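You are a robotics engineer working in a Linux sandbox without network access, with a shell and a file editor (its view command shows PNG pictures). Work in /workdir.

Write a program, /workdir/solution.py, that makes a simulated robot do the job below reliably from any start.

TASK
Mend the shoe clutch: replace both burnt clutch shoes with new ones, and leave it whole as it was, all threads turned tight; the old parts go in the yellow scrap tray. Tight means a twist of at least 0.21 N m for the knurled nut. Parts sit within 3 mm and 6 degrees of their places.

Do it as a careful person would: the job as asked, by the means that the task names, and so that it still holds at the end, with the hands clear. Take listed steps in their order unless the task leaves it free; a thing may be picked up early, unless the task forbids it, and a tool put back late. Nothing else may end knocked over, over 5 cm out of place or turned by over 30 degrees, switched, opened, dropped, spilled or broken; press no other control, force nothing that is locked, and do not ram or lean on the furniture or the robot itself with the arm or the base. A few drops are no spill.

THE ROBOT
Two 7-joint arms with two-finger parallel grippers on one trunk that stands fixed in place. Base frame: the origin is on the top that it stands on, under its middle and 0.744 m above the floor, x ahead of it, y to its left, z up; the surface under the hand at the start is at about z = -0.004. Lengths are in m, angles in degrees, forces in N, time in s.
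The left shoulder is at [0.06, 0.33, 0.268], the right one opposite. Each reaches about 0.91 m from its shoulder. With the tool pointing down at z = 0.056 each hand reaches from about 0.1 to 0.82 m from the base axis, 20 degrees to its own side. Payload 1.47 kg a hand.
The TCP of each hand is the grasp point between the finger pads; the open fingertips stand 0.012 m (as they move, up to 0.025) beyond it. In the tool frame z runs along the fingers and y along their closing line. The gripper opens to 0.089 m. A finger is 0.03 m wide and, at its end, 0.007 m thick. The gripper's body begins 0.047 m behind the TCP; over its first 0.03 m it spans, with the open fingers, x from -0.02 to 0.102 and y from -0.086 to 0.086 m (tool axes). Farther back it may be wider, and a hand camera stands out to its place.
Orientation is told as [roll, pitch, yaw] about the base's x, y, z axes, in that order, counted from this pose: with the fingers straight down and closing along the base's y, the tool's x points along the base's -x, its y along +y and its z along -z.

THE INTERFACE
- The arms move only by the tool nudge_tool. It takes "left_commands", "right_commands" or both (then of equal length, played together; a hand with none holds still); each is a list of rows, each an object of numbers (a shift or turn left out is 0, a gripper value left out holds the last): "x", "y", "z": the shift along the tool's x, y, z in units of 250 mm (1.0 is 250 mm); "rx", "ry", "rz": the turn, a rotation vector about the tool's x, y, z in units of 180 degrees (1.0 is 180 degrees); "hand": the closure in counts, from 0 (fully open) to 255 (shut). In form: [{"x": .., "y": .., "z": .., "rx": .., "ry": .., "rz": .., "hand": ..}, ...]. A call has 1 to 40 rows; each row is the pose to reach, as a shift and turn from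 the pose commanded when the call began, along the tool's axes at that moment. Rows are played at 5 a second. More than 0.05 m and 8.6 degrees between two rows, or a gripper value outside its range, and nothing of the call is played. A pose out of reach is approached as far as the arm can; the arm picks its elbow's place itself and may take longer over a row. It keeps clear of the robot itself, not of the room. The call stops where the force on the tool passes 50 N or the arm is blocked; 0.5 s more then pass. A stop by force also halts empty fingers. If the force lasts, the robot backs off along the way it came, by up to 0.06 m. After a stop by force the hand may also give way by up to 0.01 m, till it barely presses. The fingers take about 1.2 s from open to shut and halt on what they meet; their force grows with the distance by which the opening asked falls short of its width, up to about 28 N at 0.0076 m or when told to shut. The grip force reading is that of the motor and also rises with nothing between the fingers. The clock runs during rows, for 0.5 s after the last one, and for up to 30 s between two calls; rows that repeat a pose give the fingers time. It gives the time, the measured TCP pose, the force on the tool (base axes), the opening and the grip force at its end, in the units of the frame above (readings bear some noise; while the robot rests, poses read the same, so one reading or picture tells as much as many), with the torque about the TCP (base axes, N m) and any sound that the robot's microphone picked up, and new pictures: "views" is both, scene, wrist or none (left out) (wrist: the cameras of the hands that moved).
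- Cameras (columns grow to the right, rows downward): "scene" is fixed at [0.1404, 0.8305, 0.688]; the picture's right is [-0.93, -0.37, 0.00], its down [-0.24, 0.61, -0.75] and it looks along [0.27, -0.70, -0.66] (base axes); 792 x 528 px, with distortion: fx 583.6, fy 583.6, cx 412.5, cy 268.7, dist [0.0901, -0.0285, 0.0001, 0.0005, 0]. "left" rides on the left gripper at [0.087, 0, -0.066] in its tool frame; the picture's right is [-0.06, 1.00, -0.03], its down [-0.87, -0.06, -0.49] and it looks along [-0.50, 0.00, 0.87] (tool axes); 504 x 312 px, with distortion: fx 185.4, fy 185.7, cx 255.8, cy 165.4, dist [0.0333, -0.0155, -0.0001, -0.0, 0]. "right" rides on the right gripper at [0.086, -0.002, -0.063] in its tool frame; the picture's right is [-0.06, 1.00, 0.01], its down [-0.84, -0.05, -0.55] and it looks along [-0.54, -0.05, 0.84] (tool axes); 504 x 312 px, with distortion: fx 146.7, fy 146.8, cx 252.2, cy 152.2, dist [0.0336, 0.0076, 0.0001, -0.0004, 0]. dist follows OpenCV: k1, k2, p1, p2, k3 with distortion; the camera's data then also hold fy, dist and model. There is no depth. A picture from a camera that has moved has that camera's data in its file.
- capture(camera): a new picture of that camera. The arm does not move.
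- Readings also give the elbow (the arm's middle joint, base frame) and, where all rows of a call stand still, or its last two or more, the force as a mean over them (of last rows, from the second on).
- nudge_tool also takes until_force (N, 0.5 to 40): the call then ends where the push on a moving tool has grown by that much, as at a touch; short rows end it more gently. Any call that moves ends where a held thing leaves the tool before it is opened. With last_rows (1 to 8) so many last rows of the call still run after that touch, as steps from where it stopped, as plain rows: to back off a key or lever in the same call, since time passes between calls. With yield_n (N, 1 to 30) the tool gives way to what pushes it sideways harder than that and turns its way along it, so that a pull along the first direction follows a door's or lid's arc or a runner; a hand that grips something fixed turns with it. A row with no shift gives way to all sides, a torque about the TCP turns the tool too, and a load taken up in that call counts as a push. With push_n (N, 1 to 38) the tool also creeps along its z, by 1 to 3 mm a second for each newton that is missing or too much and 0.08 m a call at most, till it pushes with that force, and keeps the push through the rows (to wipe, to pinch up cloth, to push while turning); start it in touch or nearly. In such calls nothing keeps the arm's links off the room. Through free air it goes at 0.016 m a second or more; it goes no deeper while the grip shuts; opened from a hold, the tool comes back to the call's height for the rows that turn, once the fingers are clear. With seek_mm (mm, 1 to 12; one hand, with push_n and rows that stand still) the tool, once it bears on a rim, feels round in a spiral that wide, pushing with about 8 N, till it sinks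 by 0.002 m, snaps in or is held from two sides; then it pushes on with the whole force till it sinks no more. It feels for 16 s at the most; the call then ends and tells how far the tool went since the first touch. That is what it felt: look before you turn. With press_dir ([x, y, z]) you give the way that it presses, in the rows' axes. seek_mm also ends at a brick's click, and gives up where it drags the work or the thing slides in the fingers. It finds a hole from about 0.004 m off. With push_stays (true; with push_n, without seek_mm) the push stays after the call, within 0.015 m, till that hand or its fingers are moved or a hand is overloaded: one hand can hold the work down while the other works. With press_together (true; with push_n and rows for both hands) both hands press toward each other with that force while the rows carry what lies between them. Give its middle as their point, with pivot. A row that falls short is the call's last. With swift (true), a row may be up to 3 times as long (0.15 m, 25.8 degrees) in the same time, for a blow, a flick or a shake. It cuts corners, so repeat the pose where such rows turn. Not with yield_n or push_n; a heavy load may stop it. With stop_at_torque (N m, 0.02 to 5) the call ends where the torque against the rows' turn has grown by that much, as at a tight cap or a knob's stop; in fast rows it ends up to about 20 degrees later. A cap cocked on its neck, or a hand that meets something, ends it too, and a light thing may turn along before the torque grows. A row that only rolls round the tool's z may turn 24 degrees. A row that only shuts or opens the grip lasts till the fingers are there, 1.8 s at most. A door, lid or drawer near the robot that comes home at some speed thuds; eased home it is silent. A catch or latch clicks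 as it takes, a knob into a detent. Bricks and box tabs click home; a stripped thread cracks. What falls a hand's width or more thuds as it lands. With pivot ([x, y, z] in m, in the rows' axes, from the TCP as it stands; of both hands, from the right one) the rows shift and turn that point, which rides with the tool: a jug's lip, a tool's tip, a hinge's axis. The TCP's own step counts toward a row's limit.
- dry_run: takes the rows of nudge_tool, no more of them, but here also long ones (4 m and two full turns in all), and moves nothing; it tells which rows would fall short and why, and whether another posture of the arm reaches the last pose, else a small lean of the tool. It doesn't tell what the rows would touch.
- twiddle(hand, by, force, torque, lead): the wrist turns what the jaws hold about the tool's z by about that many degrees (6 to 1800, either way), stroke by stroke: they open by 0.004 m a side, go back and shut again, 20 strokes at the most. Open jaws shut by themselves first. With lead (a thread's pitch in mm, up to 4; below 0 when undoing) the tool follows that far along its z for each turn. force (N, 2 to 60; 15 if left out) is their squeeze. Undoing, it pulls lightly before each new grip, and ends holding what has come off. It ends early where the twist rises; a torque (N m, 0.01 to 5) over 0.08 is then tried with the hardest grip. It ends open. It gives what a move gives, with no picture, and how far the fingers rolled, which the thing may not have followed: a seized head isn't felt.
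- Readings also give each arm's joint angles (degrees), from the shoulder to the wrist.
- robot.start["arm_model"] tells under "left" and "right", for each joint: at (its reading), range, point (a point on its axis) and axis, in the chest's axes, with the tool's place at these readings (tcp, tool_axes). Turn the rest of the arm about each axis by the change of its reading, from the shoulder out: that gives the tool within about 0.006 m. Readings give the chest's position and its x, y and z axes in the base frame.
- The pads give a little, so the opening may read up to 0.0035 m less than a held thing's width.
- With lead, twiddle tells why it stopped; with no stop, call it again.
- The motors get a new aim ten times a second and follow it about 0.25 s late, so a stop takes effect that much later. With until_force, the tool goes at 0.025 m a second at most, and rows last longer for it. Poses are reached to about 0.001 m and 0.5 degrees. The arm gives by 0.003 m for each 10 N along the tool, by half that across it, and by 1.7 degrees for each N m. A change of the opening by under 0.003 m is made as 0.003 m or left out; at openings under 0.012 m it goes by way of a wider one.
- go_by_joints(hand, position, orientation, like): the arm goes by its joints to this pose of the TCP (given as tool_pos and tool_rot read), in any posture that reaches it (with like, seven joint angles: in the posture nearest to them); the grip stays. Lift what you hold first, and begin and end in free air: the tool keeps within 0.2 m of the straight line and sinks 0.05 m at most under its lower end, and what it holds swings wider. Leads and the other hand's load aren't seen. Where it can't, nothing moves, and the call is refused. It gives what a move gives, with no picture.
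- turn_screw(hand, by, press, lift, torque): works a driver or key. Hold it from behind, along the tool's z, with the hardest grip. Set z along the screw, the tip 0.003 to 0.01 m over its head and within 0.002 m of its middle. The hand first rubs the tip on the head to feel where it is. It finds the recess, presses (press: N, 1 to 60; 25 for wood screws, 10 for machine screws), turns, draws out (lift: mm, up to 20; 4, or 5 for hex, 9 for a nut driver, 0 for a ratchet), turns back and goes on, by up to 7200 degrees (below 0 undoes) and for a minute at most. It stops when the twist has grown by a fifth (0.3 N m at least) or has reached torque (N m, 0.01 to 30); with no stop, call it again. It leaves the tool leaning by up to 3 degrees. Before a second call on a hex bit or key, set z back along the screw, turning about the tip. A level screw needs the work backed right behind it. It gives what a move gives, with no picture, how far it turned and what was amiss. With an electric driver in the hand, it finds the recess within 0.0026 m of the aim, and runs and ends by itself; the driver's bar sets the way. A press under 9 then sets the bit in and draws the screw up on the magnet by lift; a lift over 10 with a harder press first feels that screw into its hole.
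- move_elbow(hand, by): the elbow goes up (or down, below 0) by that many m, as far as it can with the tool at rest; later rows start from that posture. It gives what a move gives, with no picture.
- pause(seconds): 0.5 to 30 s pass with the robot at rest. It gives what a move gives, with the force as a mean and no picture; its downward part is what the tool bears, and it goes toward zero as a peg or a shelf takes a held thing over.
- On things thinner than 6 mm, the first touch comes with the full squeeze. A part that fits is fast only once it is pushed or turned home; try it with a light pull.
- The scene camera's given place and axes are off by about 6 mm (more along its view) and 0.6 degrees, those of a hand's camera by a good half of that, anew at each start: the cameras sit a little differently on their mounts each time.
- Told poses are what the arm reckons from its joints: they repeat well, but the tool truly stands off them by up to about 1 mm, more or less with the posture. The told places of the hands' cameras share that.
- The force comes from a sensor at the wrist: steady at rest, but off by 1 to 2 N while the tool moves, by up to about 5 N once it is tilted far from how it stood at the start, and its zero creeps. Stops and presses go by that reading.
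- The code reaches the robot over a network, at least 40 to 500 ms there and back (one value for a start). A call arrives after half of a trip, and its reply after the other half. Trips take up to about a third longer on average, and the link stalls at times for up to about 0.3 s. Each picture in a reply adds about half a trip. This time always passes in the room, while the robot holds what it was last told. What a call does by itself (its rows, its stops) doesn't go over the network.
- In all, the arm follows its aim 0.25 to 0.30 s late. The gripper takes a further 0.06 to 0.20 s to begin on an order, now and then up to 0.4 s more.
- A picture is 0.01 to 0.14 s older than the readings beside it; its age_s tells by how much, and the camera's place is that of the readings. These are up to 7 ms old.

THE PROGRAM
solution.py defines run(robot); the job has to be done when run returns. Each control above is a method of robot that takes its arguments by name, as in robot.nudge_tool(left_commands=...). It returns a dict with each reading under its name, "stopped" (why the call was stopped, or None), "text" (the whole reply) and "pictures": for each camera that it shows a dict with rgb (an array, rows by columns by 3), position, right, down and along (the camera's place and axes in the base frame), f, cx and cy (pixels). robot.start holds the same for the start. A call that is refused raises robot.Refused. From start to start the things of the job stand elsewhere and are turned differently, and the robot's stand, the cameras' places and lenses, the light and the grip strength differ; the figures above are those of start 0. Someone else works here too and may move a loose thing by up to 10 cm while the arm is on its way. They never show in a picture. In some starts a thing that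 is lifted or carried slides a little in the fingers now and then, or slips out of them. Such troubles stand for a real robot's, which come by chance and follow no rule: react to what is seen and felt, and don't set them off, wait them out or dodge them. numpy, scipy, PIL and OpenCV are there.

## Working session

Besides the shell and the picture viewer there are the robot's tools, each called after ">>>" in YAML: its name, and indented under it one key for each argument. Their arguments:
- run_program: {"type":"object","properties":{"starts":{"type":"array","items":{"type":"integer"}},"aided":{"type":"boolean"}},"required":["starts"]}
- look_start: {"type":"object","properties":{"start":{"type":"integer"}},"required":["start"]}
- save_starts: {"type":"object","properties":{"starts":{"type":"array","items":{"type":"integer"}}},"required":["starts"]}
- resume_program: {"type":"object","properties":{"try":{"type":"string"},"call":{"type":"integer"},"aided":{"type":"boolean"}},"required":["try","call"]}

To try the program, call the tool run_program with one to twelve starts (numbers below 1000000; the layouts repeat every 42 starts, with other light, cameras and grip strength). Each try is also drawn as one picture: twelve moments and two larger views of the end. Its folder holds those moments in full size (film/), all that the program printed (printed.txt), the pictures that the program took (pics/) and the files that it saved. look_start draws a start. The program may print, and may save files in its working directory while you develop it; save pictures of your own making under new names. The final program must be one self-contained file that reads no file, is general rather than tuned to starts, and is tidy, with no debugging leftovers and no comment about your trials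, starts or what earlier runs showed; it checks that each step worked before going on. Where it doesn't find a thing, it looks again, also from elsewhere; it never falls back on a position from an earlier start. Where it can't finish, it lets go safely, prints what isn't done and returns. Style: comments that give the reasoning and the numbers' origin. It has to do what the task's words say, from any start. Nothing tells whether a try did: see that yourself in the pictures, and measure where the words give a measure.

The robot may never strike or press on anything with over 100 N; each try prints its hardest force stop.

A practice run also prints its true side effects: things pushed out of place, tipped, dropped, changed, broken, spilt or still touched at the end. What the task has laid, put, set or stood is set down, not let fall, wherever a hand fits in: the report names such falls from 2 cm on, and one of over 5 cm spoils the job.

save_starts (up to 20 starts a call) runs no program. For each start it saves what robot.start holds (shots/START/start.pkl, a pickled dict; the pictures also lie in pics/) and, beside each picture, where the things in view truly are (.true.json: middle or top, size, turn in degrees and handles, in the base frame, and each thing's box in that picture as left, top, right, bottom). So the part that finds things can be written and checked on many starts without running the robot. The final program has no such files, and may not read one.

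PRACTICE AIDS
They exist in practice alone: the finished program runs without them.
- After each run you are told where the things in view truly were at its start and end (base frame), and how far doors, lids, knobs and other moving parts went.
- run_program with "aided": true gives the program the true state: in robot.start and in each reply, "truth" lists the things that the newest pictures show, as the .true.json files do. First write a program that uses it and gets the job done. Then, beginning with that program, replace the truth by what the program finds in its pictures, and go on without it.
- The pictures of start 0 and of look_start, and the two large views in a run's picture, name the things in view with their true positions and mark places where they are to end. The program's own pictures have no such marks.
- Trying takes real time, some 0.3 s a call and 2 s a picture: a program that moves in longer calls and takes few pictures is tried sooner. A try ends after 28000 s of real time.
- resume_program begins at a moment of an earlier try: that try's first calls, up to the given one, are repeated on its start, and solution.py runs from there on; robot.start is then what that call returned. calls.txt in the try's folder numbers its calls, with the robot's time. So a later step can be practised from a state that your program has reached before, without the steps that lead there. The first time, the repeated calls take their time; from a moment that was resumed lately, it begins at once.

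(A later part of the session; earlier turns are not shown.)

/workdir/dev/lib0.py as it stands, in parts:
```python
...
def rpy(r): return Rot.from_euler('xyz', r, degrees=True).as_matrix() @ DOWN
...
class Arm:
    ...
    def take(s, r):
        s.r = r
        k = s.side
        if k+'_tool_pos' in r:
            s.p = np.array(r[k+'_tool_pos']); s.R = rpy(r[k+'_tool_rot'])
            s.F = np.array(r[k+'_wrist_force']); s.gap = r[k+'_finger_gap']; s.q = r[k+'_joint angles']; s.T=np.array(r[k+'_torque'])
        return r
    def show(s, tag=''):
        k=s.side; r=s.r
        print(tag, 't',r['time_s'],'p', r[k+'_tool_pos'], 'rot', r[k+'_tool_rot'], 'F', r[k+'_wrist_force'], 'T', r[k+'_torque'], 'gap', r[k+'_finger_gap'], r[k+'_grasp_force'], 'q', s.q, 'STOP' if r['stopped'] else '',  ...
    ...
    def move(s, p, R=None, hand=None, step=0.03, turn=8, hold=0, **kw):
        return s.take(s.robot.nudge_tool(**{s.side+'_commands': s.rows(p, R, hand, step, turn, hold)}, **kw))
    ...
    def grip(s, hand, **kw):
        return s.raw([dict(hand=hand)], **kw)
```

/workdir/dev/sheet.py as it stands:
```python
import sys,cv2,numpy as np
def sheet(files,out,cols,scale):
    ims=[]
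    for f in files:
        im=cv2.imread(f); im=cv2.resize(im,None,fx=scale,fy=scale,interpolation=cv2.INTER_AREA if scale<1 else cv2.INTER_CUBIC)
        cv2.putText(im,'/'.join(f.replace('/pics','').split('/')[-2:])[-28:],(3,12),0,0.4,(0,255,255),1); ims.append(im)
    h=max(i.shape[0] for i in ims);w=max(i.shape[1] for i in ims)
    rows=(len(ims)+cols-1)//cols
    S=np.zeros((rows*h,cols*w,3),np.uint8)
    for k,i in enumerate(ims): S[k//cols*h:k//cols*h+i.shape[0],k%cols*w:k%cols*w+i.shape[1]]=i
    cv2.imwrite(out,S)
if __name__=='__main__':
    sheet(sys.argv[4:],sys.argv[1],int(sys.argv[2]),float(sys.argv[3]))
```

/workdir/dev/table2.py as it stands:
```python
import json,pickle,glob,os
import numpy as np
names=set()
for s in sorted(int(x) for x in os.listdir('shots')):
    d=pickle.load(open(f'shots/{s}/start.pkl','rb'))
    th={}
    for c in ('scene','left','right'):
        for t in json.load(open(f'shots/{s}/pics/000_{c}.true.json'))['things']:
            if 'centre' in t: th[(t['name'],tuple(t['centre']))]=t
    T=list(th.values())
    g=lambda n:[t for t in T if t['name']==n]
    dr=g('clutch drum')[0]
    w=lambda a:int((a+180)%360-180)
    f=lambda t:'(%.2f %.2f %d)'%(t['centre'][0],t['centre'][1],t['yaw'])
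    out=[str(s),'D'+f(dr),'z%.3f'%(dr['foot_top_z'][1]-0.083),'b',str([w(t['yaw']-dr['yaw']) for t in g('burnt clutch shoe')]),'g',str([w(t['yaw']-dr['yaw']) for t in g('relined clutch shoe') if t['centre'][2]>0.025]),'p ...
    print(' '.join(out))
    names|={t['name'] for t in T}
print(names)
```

```bash
cd /workdir; grep -v -e drum -e TEXT runs/006_start0/printed.txt | head -22 | cut -c1-200; grep TEXT runs/006_start0/printed.txt | head -2; ls runs/006_start0/pics | grep png | tr '\n' ' '
```

```text
 t 2.9 p [0.3498, -0.3002, 0.3494] rot [0.1, -0.1, 30.1] F [0.3, 0.0, -0.1] T [-0.01, 0.04, 0.0] gap 0.0888 0.1 q [60.8, -47.9, -33.5, 127.4, -24.2, 94.7, -175.4]  
 t 6.1 p [0.3499, 0.35, 0.3003] rot [0.1, 0.1, -90.1] F [0.1, 0.1, 0.2] T [-0.02, 0.02, 0.01] gap 0.0888 0.0 q [-18.2, -38.3, 10.6, 137.8, 6.6, 80.0, 78.9]  
 t 9.2 p [0.2845, 0.1002, 0.16] rot [-0.1, 0.0, 180.0] F [-0.4, 0.0, -0.3] T [0.0, -0.06, 0.0] gap 0.0888 0.0 q [18.4, -27.0, 26.8, 151.8, 14.6, 53.5, 33.8]  
50 t 11.3 p [0.285, 0.1005, 0.1598] rot [-0.1, 0.0, -179.9] F [-0.1, 0.0, -0.1] T [0.01, -0.01, 0.01] gap 0.072 0.0 q [18.3, -26.9, 26.8, 151.9, 14.6, 53.4, 33.8]  
100 t 12.8 p [0.285, 0.1005, 0.1597] rot [-0.1, 0.0, -179.9] F [-0.1, 0.1, -0.1] T [-0.01, -0.01, 0.01] gap 0.054 0.1 q [18.3, -26.9, 26.8, 151.9, 14.6, 53.4, 33.8]  
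150 t 14.3 p [0.2849, 0.1005, 0.1597] rot [-0.1, 0.0, -179.9] F [-0.1, 0.0, -0.1] T [0.0, -0.02, 0.01] gap 0.0369 0.0 q [18.3, -26.9, 26.8, 151.9, 14.6, 53.4, 33.8]  
200 t 15.8 p [0.2849, 0.1005, 0.1596] rot [-0.1, 0.0, -179.9] F [0.0, 0.2, 0.0] T [-0.02, -0.01, 0.01] gap 0.0189 0.0 q [18.3, -26.9, 26.8, 151.9, 14.6, 53.4, 33.8]  
255 t 17.3 p [0.2849, 0.1005, 0.1596] rot [-0.1, 0.0, -180.0] F [-0.1, 0.1, -0.2] T [-0.01, -0.02, 0.0] gap 0.0 23.1 q [18.3, -26.9, 26.8, 151.9, 14.6, 53.4, 33.8]  
120 t 19.3 p [0.2849, 0.1004, 0.1596] rot [-0.1, 0.0, -180.0] F [0.0, 0.0, -0.1] T [0.0, 0.0, 0.0] gap 0.0468 0.2 q [18.3, -26.9, 26.8, 151.9, 14.6, 53.4, 33.8]  
 t 22.3 p [0.2848, 0.1016, 0.1063] rot [-0.1, 0.0, -179.9] F [-0.2, 0.0, 0.0] T [0.0, -0.03, 0.01] gap 0.0468 0.0 q [17.5, -19.4, 29.5, 156.4, 14.2, 41.7, 34.9]  
nut t 24.1 p [0.2849, 0.1014, 0.1067] rot [-0.1, 0.0, -180.0] F [-0.4, -0.1, 0.4] T [0.01, -0.02, -0.01] gap 0.03 28.4 q [17.5, -19.5, 29.4, 156.4, 14.2, 41.7, 34.9]  
tw t 48.2 p [0.2846, 0.1016, 0.1074] rot [0.3, 0.0, -179.9] F [0.1, 0.2, 0.0] T [-0.03, 0.01, 0.0] gap 0.0453 0.0 q [15.5, -20.2, 31.4, 156.5, 16.0, 41.9, 33.4]  
     knurled nut [0.285, 0.101, 0.086] 90.0 0 [0.079, 0.092]
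tw t 72.9 p [0.2853, 0.1016, 0.1075] rot [0.5, -0.3, -179.8] F [0.3, -0.3, -0.1] T [0.04, 0.03, 0.01] gap 0.0453 0.0 q [15.2, -20.1, 31.4, 156.3, 16.3, 42.1, 33.0]  
     knurled nut [0.285, 0.101, 0.086] -90.0 0 [0.08, 0.093]
tw t 97.2 p [0.2846, 0.1016, 0.1083] rot [0.6, -0.3, -179.7] F [0.1, -0.3, 0.1] T [0.03, 0.01, 0.01] gap 0.0453 0.0 q [15.8, -20.3, 30.9, 156.5, 16.4, 42.1, 33.2]  
     knurled nut [0.285, 0.101, 0.087] 90.0 0 [0.08, 0.093]
tw t 121.4 p [0.2849, 0.1016, 0.1089] rot [0.7, -0.3, -179.6] F [-0.1, -0.2, 0.1] T [0.03, -0.01, 0.0] gap 0.0453 0.0 q [15.8, -20.4, 30.7, 156.4, 16.4, 42.2, 33.1]  
     knurled nut [0.285, 0.101, 0.088] -90.0 0 [0.081, 0.094]
tw t 145.8 p [0.285, 0.1016, 0.1095] rot [0.8, -0.1, -179.1] F [0.0, -0.1, 0.1] T [0.01, -0.02, 0.0] gap 0.0453 0.1 q [15.6, -20.7, 31.1, 156.5, 16.7, 42.2, 33.3]  
     knurled nut [0.285, 0.101, 0.088] 90.0 0 [0.082, 0.095]
tw t 170.5 p [0.2848, 0.1016, 0.1095] rot [0.9, -0.1, -179.2] F [0.1, 0.2, 0.2] T [-0.02, 0.0, 0.0] gap 0.0453 0.1 q [17.2, -20.5, 29.4, 156.7, 15.9, 41.9, 33.9]  
   TEXT ['fingers rolled: -180.0', 'strokes: 3'] ['stopped', 'text', 'time_s', 'fingers rolled', 'strokes', 'truth', 'pictures']
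   TEXT ['fingers rolled: -180.0', 'strokes: 3'] ['stopped', 'text', 'time_s', 'fingers rolled', 'strokes', 'truth', 'pictures']
000_left.png 000_right.png 000_scene.png 004_left.png 004_scene.png 005_left.png 006_left.png 007_left.png 009_left.png 010_left.png 011_left.png 012_left.png 012_scene.png 013_left.png 016_left.png 019_left.png 022_left.png 025_left.png 028_left.png 031_left.png 034_left.png 037_left.png 040_left.png 043_left.png 
```

View /workdir/runs/006_start0/film.png

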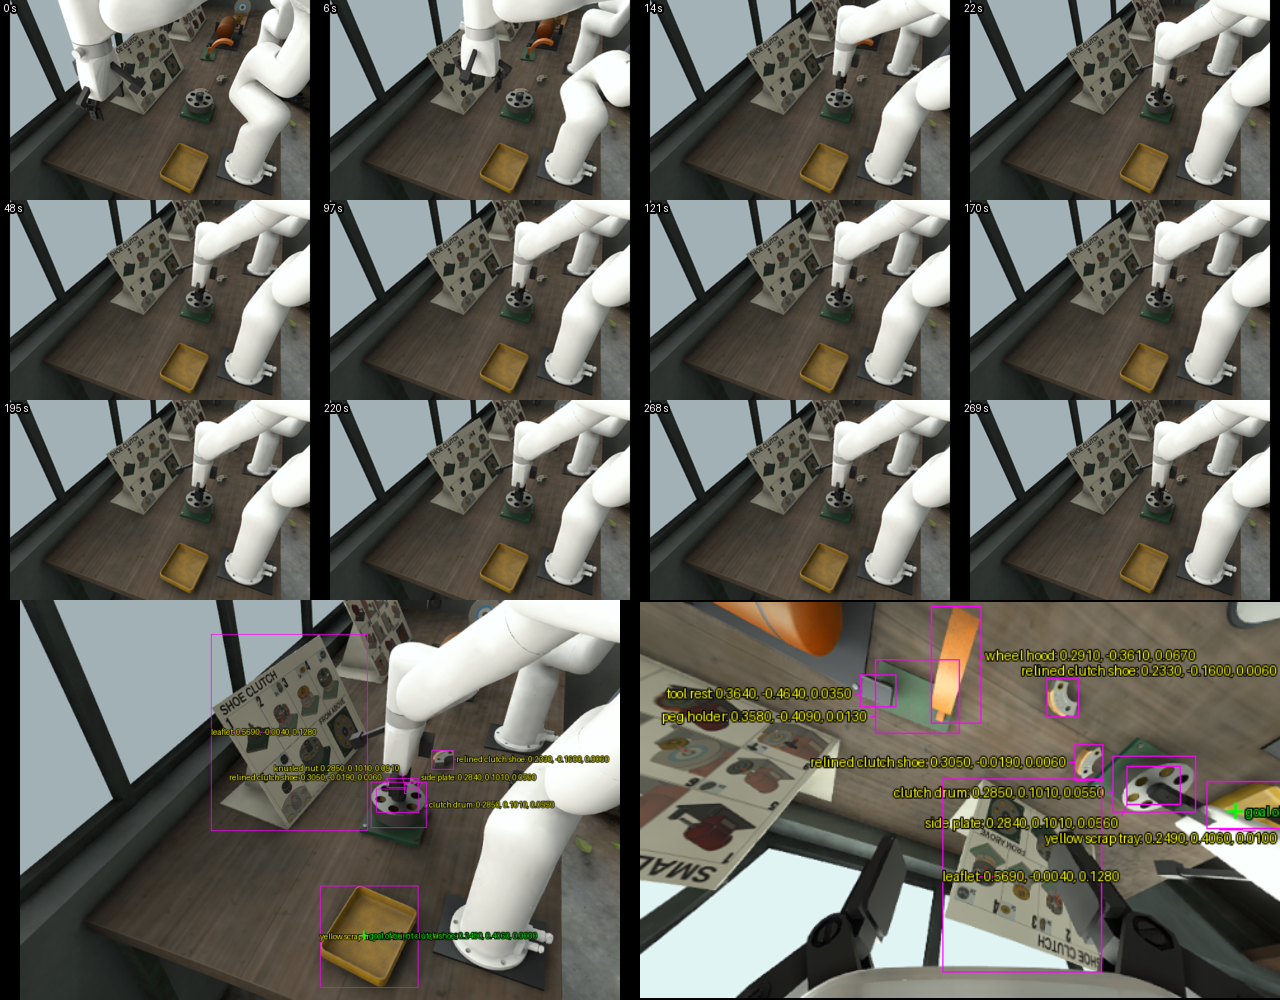

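```bash
cd /workdir && cat >> dev/lib0.py <<'E'
def tr(r,*names):
    for t in r.get('truth') or []:
        if any(n in t['name'] for n in names): print('    ',t['name'],t.get('centre'),t['yaw'],t.get('tilt'),t.get('foot_top_z'))
def extra(r):
    print('   TEXT', [l for l in r['text'].split('\n') if not l.startswith(('left_','right_','chest','time_s'))])
def cnt(g): return int(round(255*(1-g/0.0889)))
E
cat dev/lib0.py > solution.py; cat >> solution.py <<'E'
def run(robot):
    r=robot.pause(seconds=0.5); robot.start.update(r)
    L = Arm(robot,'left'); R = Arm(robot,'right')
    c=np.array([0.285,0.101,0])
    L.move(c+[0,0,0.1117], rpy([0,0,-180])); L.show()
    for i in range(4):
        r=L.take(robot.twiddle(hand='left', by=-720, force=15, lead=-1.25)); L.show('tw'); extra(r)
        r=robot.capture(camera='left'); tr(r,'nut')
        if L.gap<0.032: break
    L.move(L.p+[0,0,0.03], views='wrist', until_force=8); L.show(); tr(L.r,'nut')
E
```

```text
(no output)
```

>>> resume_program:
  try: "runs/006_start0"
  call: 30
  aided: true

```text
start 0: the program ran to its end; ended at 310 s after 5 calls; force stops 0; side effects: sc nut is still touched; picture: runs/007_start0/film.png
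truly, at the start (base frame, m): side plate middle [0.284, 0.101, 0.056], turned -90.0 degrees; clutch drum middle [0.285, 0.101, 0.055], turned -90.0 degrees; relined clutch shoe middle [0.305, -0.019, 0.006], turned -68.0 degrees; relined clutch shoe middle [0.233, -0.16, 0.006], turned -24.0 degrees; knurled nut middle [0.285, 0.101, 0.085], turned -90.0 degrees; burnt clutch shoe middle [0.301, 0.13, 0.04], turned 60.0 degrees; yellow scrap tray top [0.249, 0.406, 0.0], turned -97.0 degrees; leaflet middle [0.569, -0.004, 0.128], turned -97.0 degrees; yellow scrap tray middle [0.249, 0.406, 0.01], turned -97.0 degrees; wheel hood middle [0.291, -0.361, 0.067], turned -84.0 degrees
truly, at the end (base frame, m): side plate middle [0.284, 0.101, 0.056], turned -90.0 degrees; clutch drum middle [0.285, 0.101, 0.055], turned -90.0 degrees; relined clutch shoe middle [0.305, -0.019, 0.006], turned -68.0 degrees; relined clutch shoe middle [0.233, -0.16, 0.006], turned -24.0 degrees; relined clutch shoe middle [0.25, 0.101, 0.04], turned -180.0 degrees; knurled nut middle [0.285, 0.102, 0.128], turned 53.0 degrees; burnt clutch shoe middle [0.302, 0.072, 0.04], turned -60.0 degrees; burnt clutch shoe middle [0.301, 0.13, 0.04], turned 60.0 degrees; yellow scrap tray top [0.249, 0.406, 0.0], turned -97.0 degrees; wheel hood middle [0.291, -0.361, 0.067], turned -84.0 degrees; leaflet middle [0.569, -0.004, 0.128], turned -97.0 degrees; yellow scrap tray middle [0.249, 0.406, 0.01], turned -97.0 degrees; tool rest middle [0.364, -0.464, 0.035], turned -84.0 degrees; peg holder middle [0.358, -0.409, 0.013], turned -84.0 degrees
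 t 270.5 p [0.2855, 0.1009, 0.1118] rot [0.2, -0.1, -179.9] F [-0.1, 0.1, 0.1] T [-0.01, -0.03, 0.0] gap 0.0453 0.1 q [16.7, -20.4, 30.0, 155.9, 15.1, 42.8, 34.0]  
tw t 307.4 p [0.2839, 0.1019, 0.1175] rot [0.0, 0.0, -29.7] F [0.1, 0.1, -0.3] T [-0.01, 0.0, 0.01] gap 0.0297 27.8 q [-6.9, -30.8, 54.0, 154.4, 32.9, 49.9, 170.5] STOP it has come off its thread and is still held
   TEXT ['fingers rolled: -510.0', 'strokes: 4', 'stopped: it has come off its thread and is still held']
     knurled nut [0.284, 0.102, 0.097] 53.0 0 [0.09, 0.103]
 t 309.7 p [0.2847, 0.1021, 0.1486] rot [0.0, 0.0, -29.7] F [0.0, 0.1, -0.6] T [-0.01, -0.01, 0.0] gap 0.0297 27.8 q [-5.5, -35.1, 49.8, 151.8, 31.7, 56.9, 170.2]  
     knurled nut [0.285, 0.102, 0.128] 53.0 0 [0.122, 0.135]
```

```bash
cd /workdir && cat runs/007_start0/calls.txt | tail -3; cat dev/lib0.py > solution.py; cat >> solution.py <<'E'
def run(robot):
    r=robot.pause(seconds=0.5); robot.start.update(r)
    L = Arm(robot,'left'); R = Arm(robot,'right')
    c=np.array([0.285,0.1013,0])
    def look(z):
        for yaw in (-90,-180):
            Rr=rpy([0,25,yaw]); cam=c+[0,0,z+0.155]
            L.move(cam-Rr@np.array([0.087,0,-0.066]),Rr,hand=0,views='wrist',hold=1); L.show('look')
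        L.move(c+[0,0,z+0.04],rpy([0,0,-180]),views='wrist',hold=1); L.show('look')
    L.move([0.30,0.25,0.14], rpy([0,0,-120]))
    L.move([0.30,0.25,0.035], rpy([0,0,-180]), views='wrist'); L.show()
    L.move([0.30,0.25,0.015], until_force=3, step=0.002); L.show(); extra(L.r)
    L.grip(cnt(0.05)); L.move([0.30,0.25,0.06],views='wrist'); tr(L.r,'nut')
    L.move([0.30,0.25,0.14])
    look(0.08)
    L.move(c+[0,0,0.091], hand=cnt(0.05), until_force=5); L.show()
    L.grip(255, views='wrist'); L.show('drum')
    L.move(L.p+[0,0,0.08], until_force=15, views='both'); L.show('lift'); extra(L.r); tr(L.r,'drum','plate')
    L.move([0.40,0.28,0.17]); L.move([0.40,0.28,0.07]); L.show()
    L.move([0.40,0.28,0.045], until_force=4, step=0.002); L.show(); extra(L.r)
    L.grip(cnt(0.05)); L.move([0.40,0.28,0.14],views='wrist'); tr(L.r,'drum')
    look(0.07)
E
```

```text
33 307.4 s twiddle
34 307.6 s capture
35 309.7 s nudge_tool
```

>>> resume_program:
  try: "runs/007_start0"
  call: 35
  aided: true

```text
start 0: the program ran to its end; ended at 359 s after 21 calls; force stops 0; side effects: none; picture: runs/008_start0/film.png
truly, at the start (base frame, m): side plate middle [0.284, 0.101, 0.056], turned -90.0 degrees; clutch drum middle [0.285, 0.101, 0.055], turned -90.0 degrees; relined clutch shoe middle [0.305, -0.019, 0.006], turned -68.0 degrees; relined clutch shoe middle [0.233, -0.16, 0.006], turned -24.0 degrees; knurled nut middle [0.285, 0.101, 0.085], turned -90.0 degrees; burnt clutch shoe middle [0.301, 0.13, 0.04], turned 60.0 degrees; yellow scrap tray top [0.249, 0.406, 0.0], turned -97.0 degrees; leaflet middle [0.569, -0.004, 0.128], turned -97.0 degrees; yellow scrap tray middle [0.249, 0.406, 0.01], turned -97.0 degrees; wheel hood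 middle [0.291, -0.361, 0.067], turned -84.0 degrees
truly, at the end (base frame, m): side plate middle [0.284, 0.101, 0.056], turned -90.0 degrees; clutch drum middle [0.4, 0.28, 0.019], turned -90.0 degrees; relined clutch shoe middle [0.305, -0.019, 0.006], turned -68.0 degrees; relined clutch shoe middle [0.233, -0.16, 0.006], turned -24.0 degrees; relined clutch shoe middle [0.25, 0.101, 0.04], turned -180.0 degrees; knurled nut middle [0.3, 0.25, 0.002], turned -93.0 degrees; burnt clutch shoe middle [0.302, 0.072, 0.04], turned -60.0 degrees; burnt clutch shoe middle [0.301, 0.13, 0.04], turned 60.0 degrees; yellow scrap tray top [0.249, 0.406, 0.0], turned -97.0 degrees; wheel hood middle [0.291, -0.361, 0.067], turned -84.0 degrees; leaflet middle [0.569, -0.004, 0.128], turned -97.0 degrees; yellow scrap tray middle [0.249, 0.406, 0.01], turned -97.0 degrees; tool rest middle [0.364, -0.464, 0.035], turned -84.0 degrees; peg holder middle [0.358, -0.409, 0.013], turned -84.0 degrees
ook t 326.9 p [0.2856, 0.0493, 0.1388] rot [-0.1, 24.9, -90.2] F [-0.3, -0.1, 0.2] T [0.03, -0.04, 0.0] gap 0.0888 0.0 q [-8.1, 7.6, 68.4, 127.8, -19.4, 73.0, 161.0]  
look t 330.4 p [0.2337, 0.1017, 0.1374] rot [0.1, 25.0, -179.7] F [-0.3, -0.1, 0.1] T [0.03, -0.05, 0.0] gap 0.0888 0.0 q [38.8, -44.4, 33.0, 171.6, -0.5, 36.9, 66.4]  
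look t 332.3 p [0.2853, 0.1012, 0.1205] rot [-0.2, 0.1, -180.0] F [-0.3, -0.2, 0.2] T [0.03, -0.05, 0.01] gap 0.0888 0.0 q [33.9, -19.7, 12.1, 155.6, 5.6, 43.9, 41.3]  
 t 334.4 p [0.2848, 0.1015, 0.0916] rot [-0.2, 0.1, 180.0] F [-0.1, -0.2, 0.1] T [0.03, -0.03, 0.01] gap 0.0501 0.0 q [33.5, -15.0, 12.8, 157.6, 5.1, 37.3, 41.8]  
drum t 336.0 p [0.2849, 0.1014, 0.0918] rot [-0.2, 0.2, 180.0] F [0.0, -0.4, 0.2] T [0.03, -0.04, 0.01] gap 0.0321 28.1 q [33.5, -15.1, 12.8, 157.6, 5.1, 37.2, 41.8]  
lift t 340.2 p [0.2846, 0.1021, 0.1718] rot [-0.2, 0.2, -180.0] F [0.1, 0.0, -4.2] T [0.01, 0.01, 0.01] gap 0.0321 27.8 q [33.7, -26.2, 11.5, 151.2, 5.9, 54.7, 40.6]  
   TEXT ["left joints allow a turn about the tool's z of: [270.0, -180.0]"]
     side plate [0.284, 0.101, 0.056] -90.0 0 [0.05, 0.063]
     clutch drum [0.284, 0.102, 0.135] -90.0 0 [0.111, 0.159]
 t 344.4 p [0.3992, 0.28, 0.07] rot [-0.1, 0.0, 179.9] F [0.1, -0.1, -4.1] T [0.03, 0.01, 0.01] gap 0.0321 28.0 q [18.6, -6.8, -10.6, 154.4, -2.5, 32.3, 10.2]  
 t 347.2 p [0.3998, 0.2796, 0.056] rot [-0.1, 0.0, 179.9] F [-0.5, 0.5, -1.8] T [0.13, -0.01, 0.04] gap 0.0321 27.9 q [18.8, -3.9, -10.6, 154.6, -1.6, 29.2, 9.6] STOP stopped in row 10 (left hand): the force on the tool changed by as much as was asked; the commanded pose now lies on the row's line, as far along as the tool got
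   TEXT ["left joints allow a turn about the tool's z of: [180.0, -160.0]", "stopped in row 10 (left hand): the force on the tool changed by as much as was asked; the commanded pose now lies on the row's line, as far along as the tool got"]
     clutch drum [0.4, 0.28, 0.019] -90.0 0 [-0.004, 0.043]
look t 353.5 p [0.284, 0.0509, 0.1285] rot [0.1, 24.8, -90.1] F [0.2, -0.1, 0.4] T [0.01, 0.02, 0.03] gap 0.0888 0.2 q [18.7, 4.3, 40.8, 129.4, -16.1, 69.9, 158.3]  
look t 357.0 p [0.2348, 0.101, 0.1287] rot [-0.1, 24.8, 179.9] F [-0.3, -0.1, -0.1] T [0.02, -0.05, 0.0] gap 0.0888 0.1 q [45.3, -39.3, 23.5, 171.7, -13.6, 35.3, 75.6]  
look t 359.1 p [0.2856, 0.1018, 0.1093] rot [0.1, -0.2, -179.9] F [-0.1, -0.1, 0.2] T [0.02, -0.02, 0.01] gap 0.0888 0.1 q [45.9, -17.6, -0.7, 156.4, 0.0, 41.2, 45.3]
```

```bash
ls /workdir/runs/008*/pics | grep png | tr '\n' ' '
```

```text
053_left.png 056_left.png 059_left.png 061_left.png 063_left.png 064_left.png 066_left.png 067_left.png 067_scene.png 072_left.png 073_left.png 074_left.png 075_left.png 
```

```bash
cd /workdir && cat > dev/crop.py <<'E'
import sys,cv2,numpy as np
# usage: crop.py out cols scale x0 y0 x1 y1 dir names...
out,cols,sc=sys.argv[1],int(sys.argv[2]),float(sys.argv[3]); x0,y0,x1,y1=map(int,sys.argv[4:8]); D=sys.argv[8]
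ims=[]
for n in sys.argv[9:]:
    im=cv2.imread(f'{D}/{n}.png')[y0:y1,x0:x1]
    im=cv2.resize(cv2.rotate(im,cv2.ROTATE_180),None,fx=sc,fy=sc,interpolation=cv2.INTER_CUBIC)
    im=(255*(im/255.)**0.75).astype(np.uint8)
    cv2.putText(im,n,(3,12),0,0.45,(0,255,255),1); ims.append(im)
while len(ims)%cols: ims.append(ims[0]*0)
cv2.imwrite(out,np.vstack([np.hstack(ims[i:i+cols]) for i in range(0,len(ims),cols)]))
E
python3 dev/crop.py dev/s1.png 3 2.2 140 60 370 260 runs/008_start0/pics 053_left 056_left 061_left 063_left 064_left 066_left 073_left 074_left 075_left; head -8 runs/008_start0/printed.txt | cut -c1-170
```

```text
 t 316.7 p [0.3006, 0.2497, 0.0352] rot [0.0, 0.4, 180.0] F [0.0, 0.0, -0.5] T [0.0, -0.01, 0.01] gap 0.03 27.8 q [16.2, -16.5, 2.9, 172.7, 1.8, 23.4, 17.3]  
 t 319.4 p [0.3005, 0.2503, 0.0225] rot [0.0, 0.3, -179.9] F [0.3, 0.0, 0.4] T [-0.01, 0.0, 0.01] gap 0.03 27.7 q [16.0, -12.5, 3.0, 172.8, 1.7, 19.3, 17.4] STOP stopped 
   TEXT ["left joints allow a turn about the tool's z of: [240.0, -180.0]", "stopped in row 9 (left hand): the force on the tool changed by as much as was asked; the comm
     knurled nut [0.3, 0.25, 0.002] -93.0 0 [-0.004, 0.009]
look t 326.9 p [0.2856, 0.0493, 0.1388] rot [-0.1, 24.9, -90.2] F [-0.3, -0.1, 0.2] T [0.03, -0.04, 0.0] gap 0.0888 0.0 q [-8.1, 7.6, 68.4, 127.8, -19.4, 73.0, 161.0]  
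look t 330.4 p [0.2337, 0.1017, 0.1374] rot [0.1, 25.0, -179.7] F [-0.3, -0.1, 0.1] T [0.03, -0.05, 0.0] gap 0.0888 0.0 q [38.8, -44.4, 33.0, 171.6, -0.5, 36.9, 66.4]  
look t 332.3 p [0.2853, 0.1012, 0.1205] rot [-0.2, 0.1, -180.0] F [-0.3, -0.2, 0.2] T [0.03, -0.05, 0.01] gap 0.0888 0.0 q [33.9, -19.7, 12.1, 155.6, 5.6, 43.9, 41.3]  
 t 334.4 p [0.2848, 0.1015, 0.0916] rot [-0.2, 0.1, 180.0] F [-0.1, -0.2, 0.1] T [0.03, -0.03, 0.01] gap 0.0501 0.0 q [33.5, -15.0, 12.8, 157.6, 5.1, 37.3, 41.8]  
```

View /workdir/dev/s1.png

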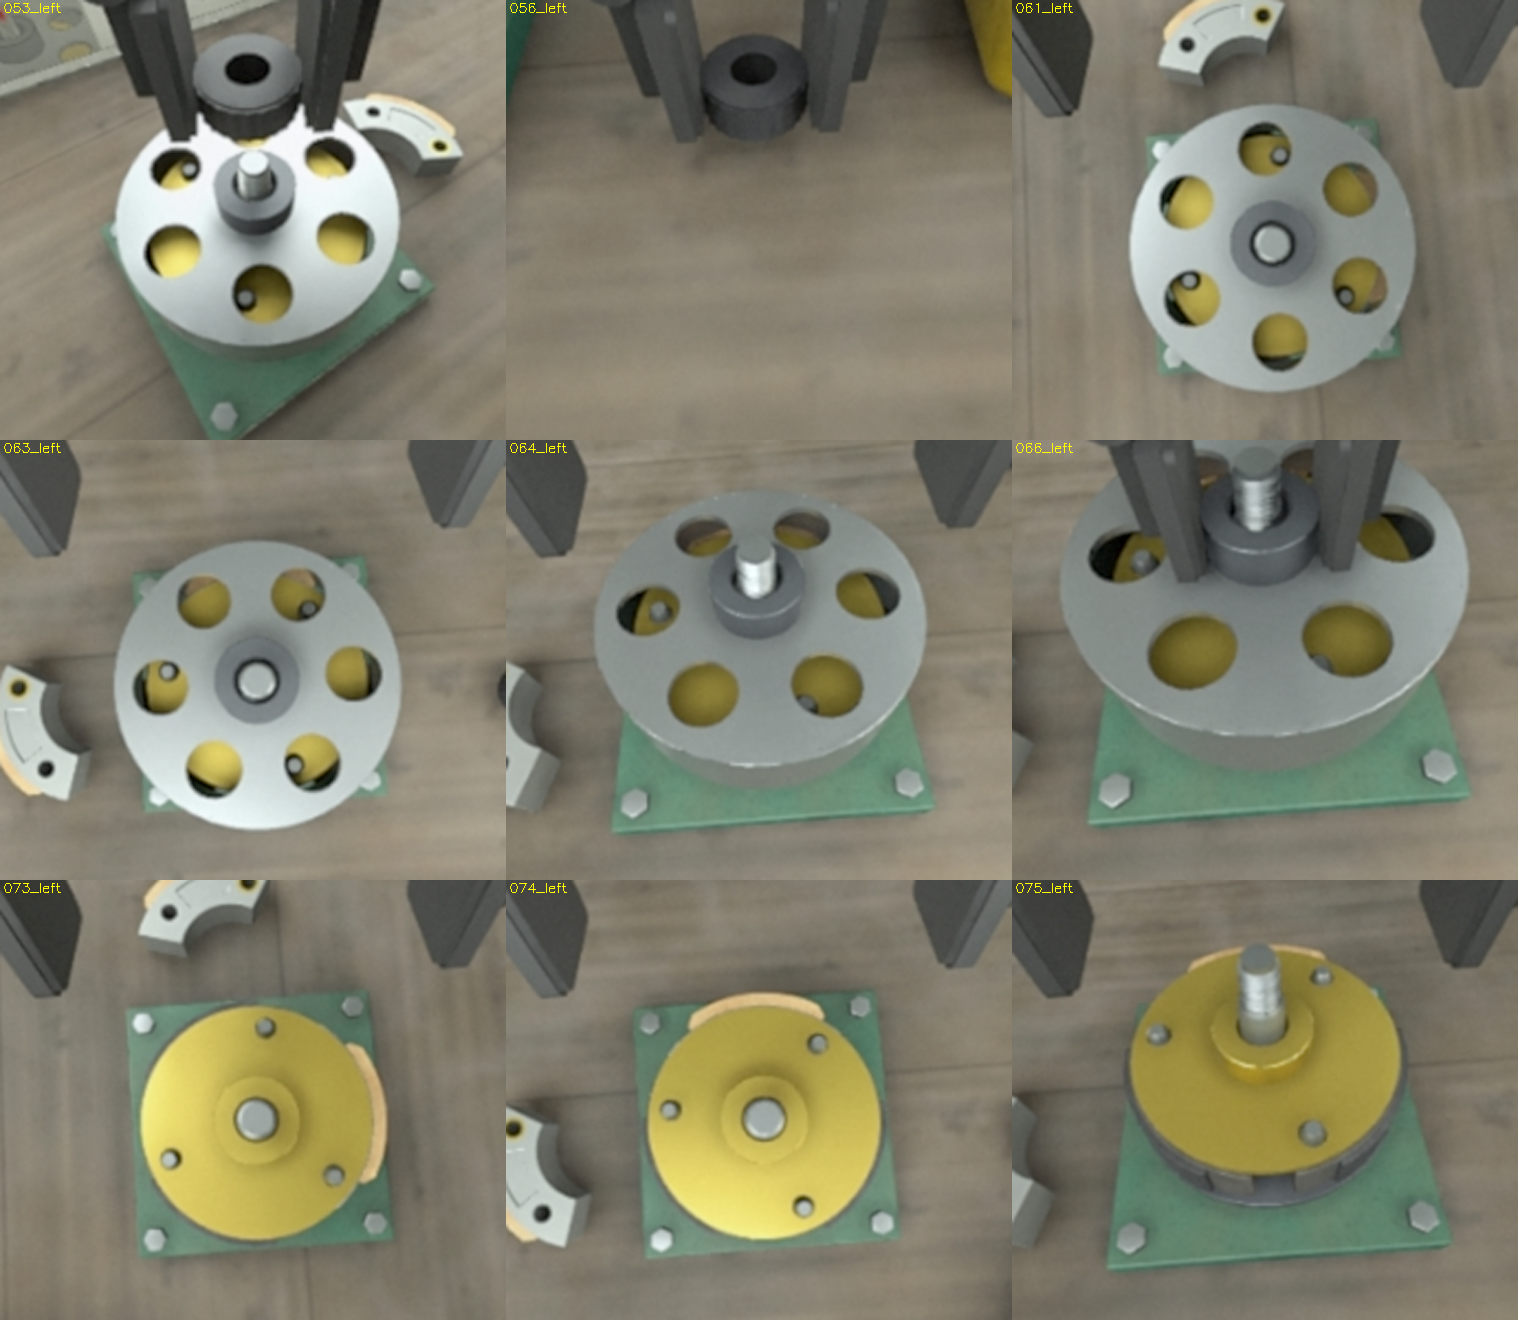

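```bash
cd /workdir
tail -1 runs/008_start0/calls.txt; cat dev/lib0.py > solution.py; cat >> solution.py <<'E'
def run(robot):
    r=robot.pause(seconds=0.5); robot.start.update(r)
    L = Arm(robot,'left'); R = Arm(robot,'right')
    c=np.array([0.285,0.1013,0])
    def look(z):
        for yaw in (-90,-180,-270):
            Rr=rpy([0,25,yaw]); cam=c+[0,0,z+0.155]
            L.move(cam-Rr@np.array([0.087,0,-0.066]),Rr,hand=0,views='wrist',hold=1); L.show('look')
        L.move(c+[0,0,z+0.04],rpy([0,0,-180]),views='wrist',hold=1); L.show('look')
    L.move(c+[0,0,0.080], hand=cnt(0.05), until_force=5); L.show()
    L.grip(255, views='wrist'); L.show('plate')
    L.move(L.p+[0,0,0.06], until_force=15, views='wrist'); L.show('lift'); tr(L.r,'plate')
    L.move([0.39,0.42,0.14]); L.move([0.39,0.42,0.04],views='wrist'); L.show()
    L.move([0.39,0.42,0.015], until_force=3, step=0.002); L.show()
    L.grip(cnt(0.05)); L.move([0.39,0.42,0.14],views='wrist'); tr(L.r,'plate')
    look(0.05)
    for ang,yaw,dest in ((60,-210,[0.25,0.44]),(-60,-150,[0.25,0.38])):
        u=np.array([np.cos(np.radians(ang)),np.sin(np.radians(ang)),0])
        g=c+0.038*u
        L.move(g+[0,0,0.125],rpy([0,0,yaw]),hand=cnt(0.036),views='wrist',hold=3); L.show('above')
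        L.move(g+[0,0,0.062],until_force=4,views='wrist'); L.show('down')
        L.grip(255, views='wrist'); L.show('shoe')
        L.move(L.p+[0,0,0.07], until_force=20, views='wrist'); L.show('lift'); tr(L.r,'burnt')
        L.move(dest+[0.13],rpy([0,0,-187])); L.move(dest+[0.05],views='wrist'); L.show()
        L.move(dest+[0.02], until_force=3, step=0.002); L.show()
        L.grip(cnt(0.04)); L.move(dest+[0.13],views='wrist'); tr(L.r,'burnt')
    look(0.045)
E
```

```text
56 359.1 s nudge_tool
```

>>> resume_program:
  try: "runs/008_start0"
  call: 56
  aided: true

```text
start 0: the program ran to its end; ended at 454 s after 35 calls; force stops 0; side effects: none; picture: runs/009_start0/film.png
truly, at the start (base frame, m): side plate middle [0.284, 0.101, 0.056], turned -90.0 degrees; clutch drum middle [0.285, 0.101, 0.055], turned -90.0 degrees; relined clutch shoe middle [0.305, -0.019, 0.006], turned -68.0 degrees; relined clutch shoe middle [0.233, -0.16, 0.006], turned -24.0 degrees; knurled nut middle [0.285, 0.101, 0.085], turned -90.0 degrees; burnt clutch shoe middle [0.301, 0.13, 0.04], turned 60.0 degrees; yellow scrap tray top [0.249, 0.406, 0.0], turned -97.0 degrees; leaflet middle [0.569, -0.004, 0.128], turned -97.0 degrees; yellow scrap tray middle [0.249, 0.406, 0.01], turned -97.0 degrees; wheel hood middle [0.291, -0.361, 0.067], turned -84.0 degrees
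truly, at the end (base frame, m): side plate middle [0.39, 0.419, 0.002], turned -85.0 degrees; clutch drum middle [0.4, 0.28, 0.019], turned -90.0 degrees; relined clutch shoe middle [0.305, -0.019, 0.006], turned -68.0 degrees; relined clutch shoe middle [0.233, -0.16, 0.006], turned -24.0 degrees; relined clutch shoe middle [0.25, 0.101, 0.04], turned -180.0 degrees; knurled nut middle [0.3, 0.25, 0.002], turned -93.0 degrees; burnt clutch shoe middle [0.302, 0.072, 0.04], turned -60.0 degrees; burnt clutch shoe middle [0.301, 0.13, 0.04], turned 60.0 degrees; yellow scrap tray top [0.251, 0.418, 0.0], turned -97.0 degrees; wheel hood middle [0.291, -0.361, 0.067], turned -84.0 degrees; leaflet middle [0.569, -0.004, 0.128], turned -97.0 degrees; yellow scrap tray middle [0.251, 0.418, 0.01], turned -97.0 degrees; tool rest middle [0.364, -0.464, 0.035], turned -84.0 degrees; peg holder middle [0.358, -0.409, 0.013], turned -84.0 degrees
, 0.0242] rot [0.0, 0.0, 173.0] F [0.0, 0.1, 0.3] T [-0.02, 0.01, 0.01] gap 0.0 22.5 q [29.8, -79.4, -87.0, 171.6, -85.5, 80.0, 14.4] STOP stopped in row 16 (left hand): the force on the tool changed by as much as was asked; the commanded pose now lies on the row's line, as far along as the tool got
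above t 419.3 p [0.3059, 0.0692, 0.1264] rot [0.4, 0.0, -150.0] F [0.1, 0.1, 0.0] T [-0.02, 0.01, 0.0] gap 0.036 0.1 q [93.1, -18.0, -46.8, 148.1, -18.2, 45.6, 90.6]  
down t 422.2 p [0.3046, 0.068, 0.0858] rot [0.5, 0.0, -150.0] F [1.2, -2.4, -0.3] T [-0.02, 0.02, 0.02] gap 0.0357 0.0 q [95.2, -10.1, -49.6, 150.8, -12.8, 36.0, 86.3] STOP stopped in row 3 (left hand): the force on the tool changed by as much as was asked; the commanded pose now lies on the row's line, as far along as the tool got
shoe t 424.3 p [0.3045, 0.0691, 0.0857] rot [0.1, 0.0, -150.0] F [0.2, 0.0, 0.1] T [0.0, 0.02, 0.01] gap 0.0 22.6 q [95.0, -10.1, -49.4, 150.7, -12.9, 36.5, 86.5]  
lift t 428.1 p [0.3041, 0.0692, 0.156] rot [0.1, 0.0, -149.9] F [0.2, 0.0, -0.1] T [-0.01, 0.03, 0.0] gap 0.0 22.6 q [91.2, -22.1, -43.3, 145.7, -19.0, 52.2, 92.1]  
     burnt clutch shoe [0.302, 0.072, 0.04] -60.0 0 [0.03, 0.05]
     burnt clutch shoe [0.301, 0.13, 0.04] 60.0 0 [0.03, 0.05]
 t 432.5 p [0.2495, 0.3803, 0.0507] rot [0.3, -0.2, 172.9] F [0.0, -0.1, 0.2] T [0.01, 0.01, 0.02] gap 0.0 22.3 q [35.2, -79.0, -75.3, 176.3, -74.2, 80.0, 24.4]  
 t 436.6 p [0.25, 0.3804, 0.024] rot [0.3, -0.1, 172.9] F [-1.0, 0.4, 3.2] T [-0.02, -0.01, 0.02] gap 0.0 22.5 q [36.7, -75.5, -84.6, 176.5, -83.4, 75.8, 25.9] STOP stopped in row 16 (left hand): the force on the tool changed by as much as was asked; the commanded pose now lies on the row's line, as far along as the tool got
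     burnt clutch shoe [0.301, 0.13, 0.04] 60.0 0 [0.03, 0.05]
look t 443.6 p [0.2861, 0.0501, 0.1025] rot [-0.2, 24.9, -89.8] F [0.2, -0.1, 0.2] T [0.02, 0.04, 0.04] gap 0.0885 0.1 q [74.9, 6.8, -16.8, 130.4, -11.9, 65.0, 155.2]  
look t 447.1 p [0.2346, 0.1011, 0.1036] rot [-0.3, 25.2, 179.8] F [-0.1, -0.1, -0.1] T [0.03, -0.02, 0.01] gap 0.0885 0.0 q [80.4, -31.5, -18.5, 169.9, -53.1, 41.6, 104.8]  
look t 450.6 p [0.2851, 0.1526, 0.1031] rot [0.2, 25.3, 90.0] F [0.0, 0.2, -0.3] T [-0.06, -0.01, 0.01] gap 0.0885 0.0 q [78.9, -64.3, -75.3, 169.9, -57.6, 44.4, -29.4]  
look t 454.1 p [0.2851, 0.1011, 0.0848] rot [-0.1, -0.1, -180.0] F [0.2, 0.1, 0.0] T [-0.02, 0.03, 0.02] gap 0.0885 0.0 q [97.0, -21.6, -55.0, 156.5, -28.1, 39.9, 66.3]
```

```bash
ls /workdir/runs/009*/pics | grep png | tr '\n' ' '; grep -v ^look /workdir/runs/009*/printed.txt | sed 's/ q \[[^]]*\]//' | cut -c1-170 | head -20
```

```text
078_left.png 081_left.png 083_left.png 085_left.png 088_left.png 089_left.png 090_left.png 092_left.png 093_left.png 094_left.png 095_left.png 096_left.png 097_left.png 100_left.png 103_left.png 104_left.png 105_left.png 106_left.png 107_left.png 110_left.png 113_left.png 114_left.png 115_left.png 116_left.png 118_left.png  t 362.4 p [0.2847, 0.1013, 0.0807] rot [0.1, -0.2, -179.9] F [0.0, -0.1, 0.3] T [0.02, -0.01, 0.01] gap 0.0495 0.1  
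plate t 364.2 p [0.2845, 0.1015, 0.0803] rot [0.1, -0.1, -179.9] F [-0.2, 0.2, 0.6] T [-0.02, -0.01, -0.01] gap 0.0339 28.1  
lift t 367.5 p [0.2843, 0.1011, 0.1408] rot [0.1, -0.2, -179.9] F [0.2, -0.1, -1.9] T [0.01, 0.01, 0.01] gap 0.0339 27.9  
     side plate [0.284, 0.1, 0.117] -90.0 0 [0.11, 0.123]
 t 372.6 p [0.39, 0.4198, 0.0399] rot [0.1, -0.1, -179.9] F [0.2, -0.2, -2.2] T [0.04, 0.02, 0.01] gap 0.0336 28.1  
 t 374.9 p [0.3898, 0.4197, 0.0303] rot [0.1, -0.2, -179.9] F [0.1, -0.1, -1.6] T [0.01, 0.01, 0.01] gap 0.0336 27.8 STOP stopped in row 7 (left hand): the force on the t
     side plate [0.39, 0.419, 0.002] -85.0 0 [-0.004, 0.009]
above t 395.3 p [0.3037, 0.1345, 0.1242] rot [0.0, 0.0, 149.7] F [-0.1, 0.1, 0.1] T [-0.01, -0.02, 0.0] gap 0.036 0.1  
down t 397.9 p [0.305, 0.135, 0.0899] rot [0.0, -0.1, 149.7] F [0.6, 1.1, -0.2] T [0.03, 0.0, 0.0] gap 0.0357 0.1 STOP stopped in row 3 (left hand): the force on the tool
shoe t 399.7 p [0.304, 0.1341, 0.0898] rot [0.0, -0.1, 149.7] F [-0.1, 0.2, -0.1] T [-0.03, -0.01, 0.0] gap 0.0 22.5  
lift t 403.4 p [0.3041, 0.134, 0.1601] rot [0.0, 0.0, 149.7] F [0.3, 0.1, -0.2] T [-0.01, 0.04, 0.0] gap 0.0 22.6  
     burnt clutch shoe [0.302, 0.072, 0.04] -60.0 0 [0.03, 0.05]
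     burnt clutch shoe [0.301, 0.13, 0.04] 60.0 0 [0.03, 0.05]
 t 407.8 p [0.2502, 0.4398, 0.0506] rot [0.0, -0.1, 173.1] F [-0.1, 0.0, 0.3] T [0.0, -0.02, 0.01] gap 0.0 22.4  
 t 411.9 p [0.2508, 0.4398, 0.0242] rot [0.0, 0.0, 173.0] F [0.0, 0.1, 0.3] T [-0.02, 0.01, 0.01] gap 0.0 22.5 STOP stopped in row 16 (left hand): the force on the tool c
above t 419.3 p [0.3059, 0.0692, 0.1264] rot [0.4, 0.0, -150.0] F [0.1, 0.1, 0.0] T [-0.02, 0.01, 0.0] gap 0.036 0.1  
down t 422.2 p [0.3046, 0.068, 0.0858] rot [0.5, 0.0, -150.0] F [1.2, -2.4, -0.3] T [-0.02, 0.02, 0.02] gap 0.0357 0.0 STOP stopped in row 3 (left hand): the force on the
shoe t 424.3 p [0.3045, 0.0691, 0.0857] rot [0.1, 0.0, -150.0] F [0.2, 0.0, 0.1] T [0.0, 0.02, 0.01] gap 0.0 22.6  
lift t 428.1 p [0.3041, 0.0692, 0.156] rot [0.1, 0.0, -149.9] F [0.2, 0.0, -0.1] T [-0.01, 0.03, 0.0] gap 0.0 22.6  
     burnt clutch shoe [0.302, 0.072, 0.04] -60.0 0 [0.03, 0.05]
```

```bash
cd /workdir && python3 dev/crop.py dev/s1.png 3 2.2 140 60 370 260 runs/009_start0/pics 081_left 083_left 085_left 088_left 090_left 093_left 094_left 095_left 118_left
```

```text
(no output)
```

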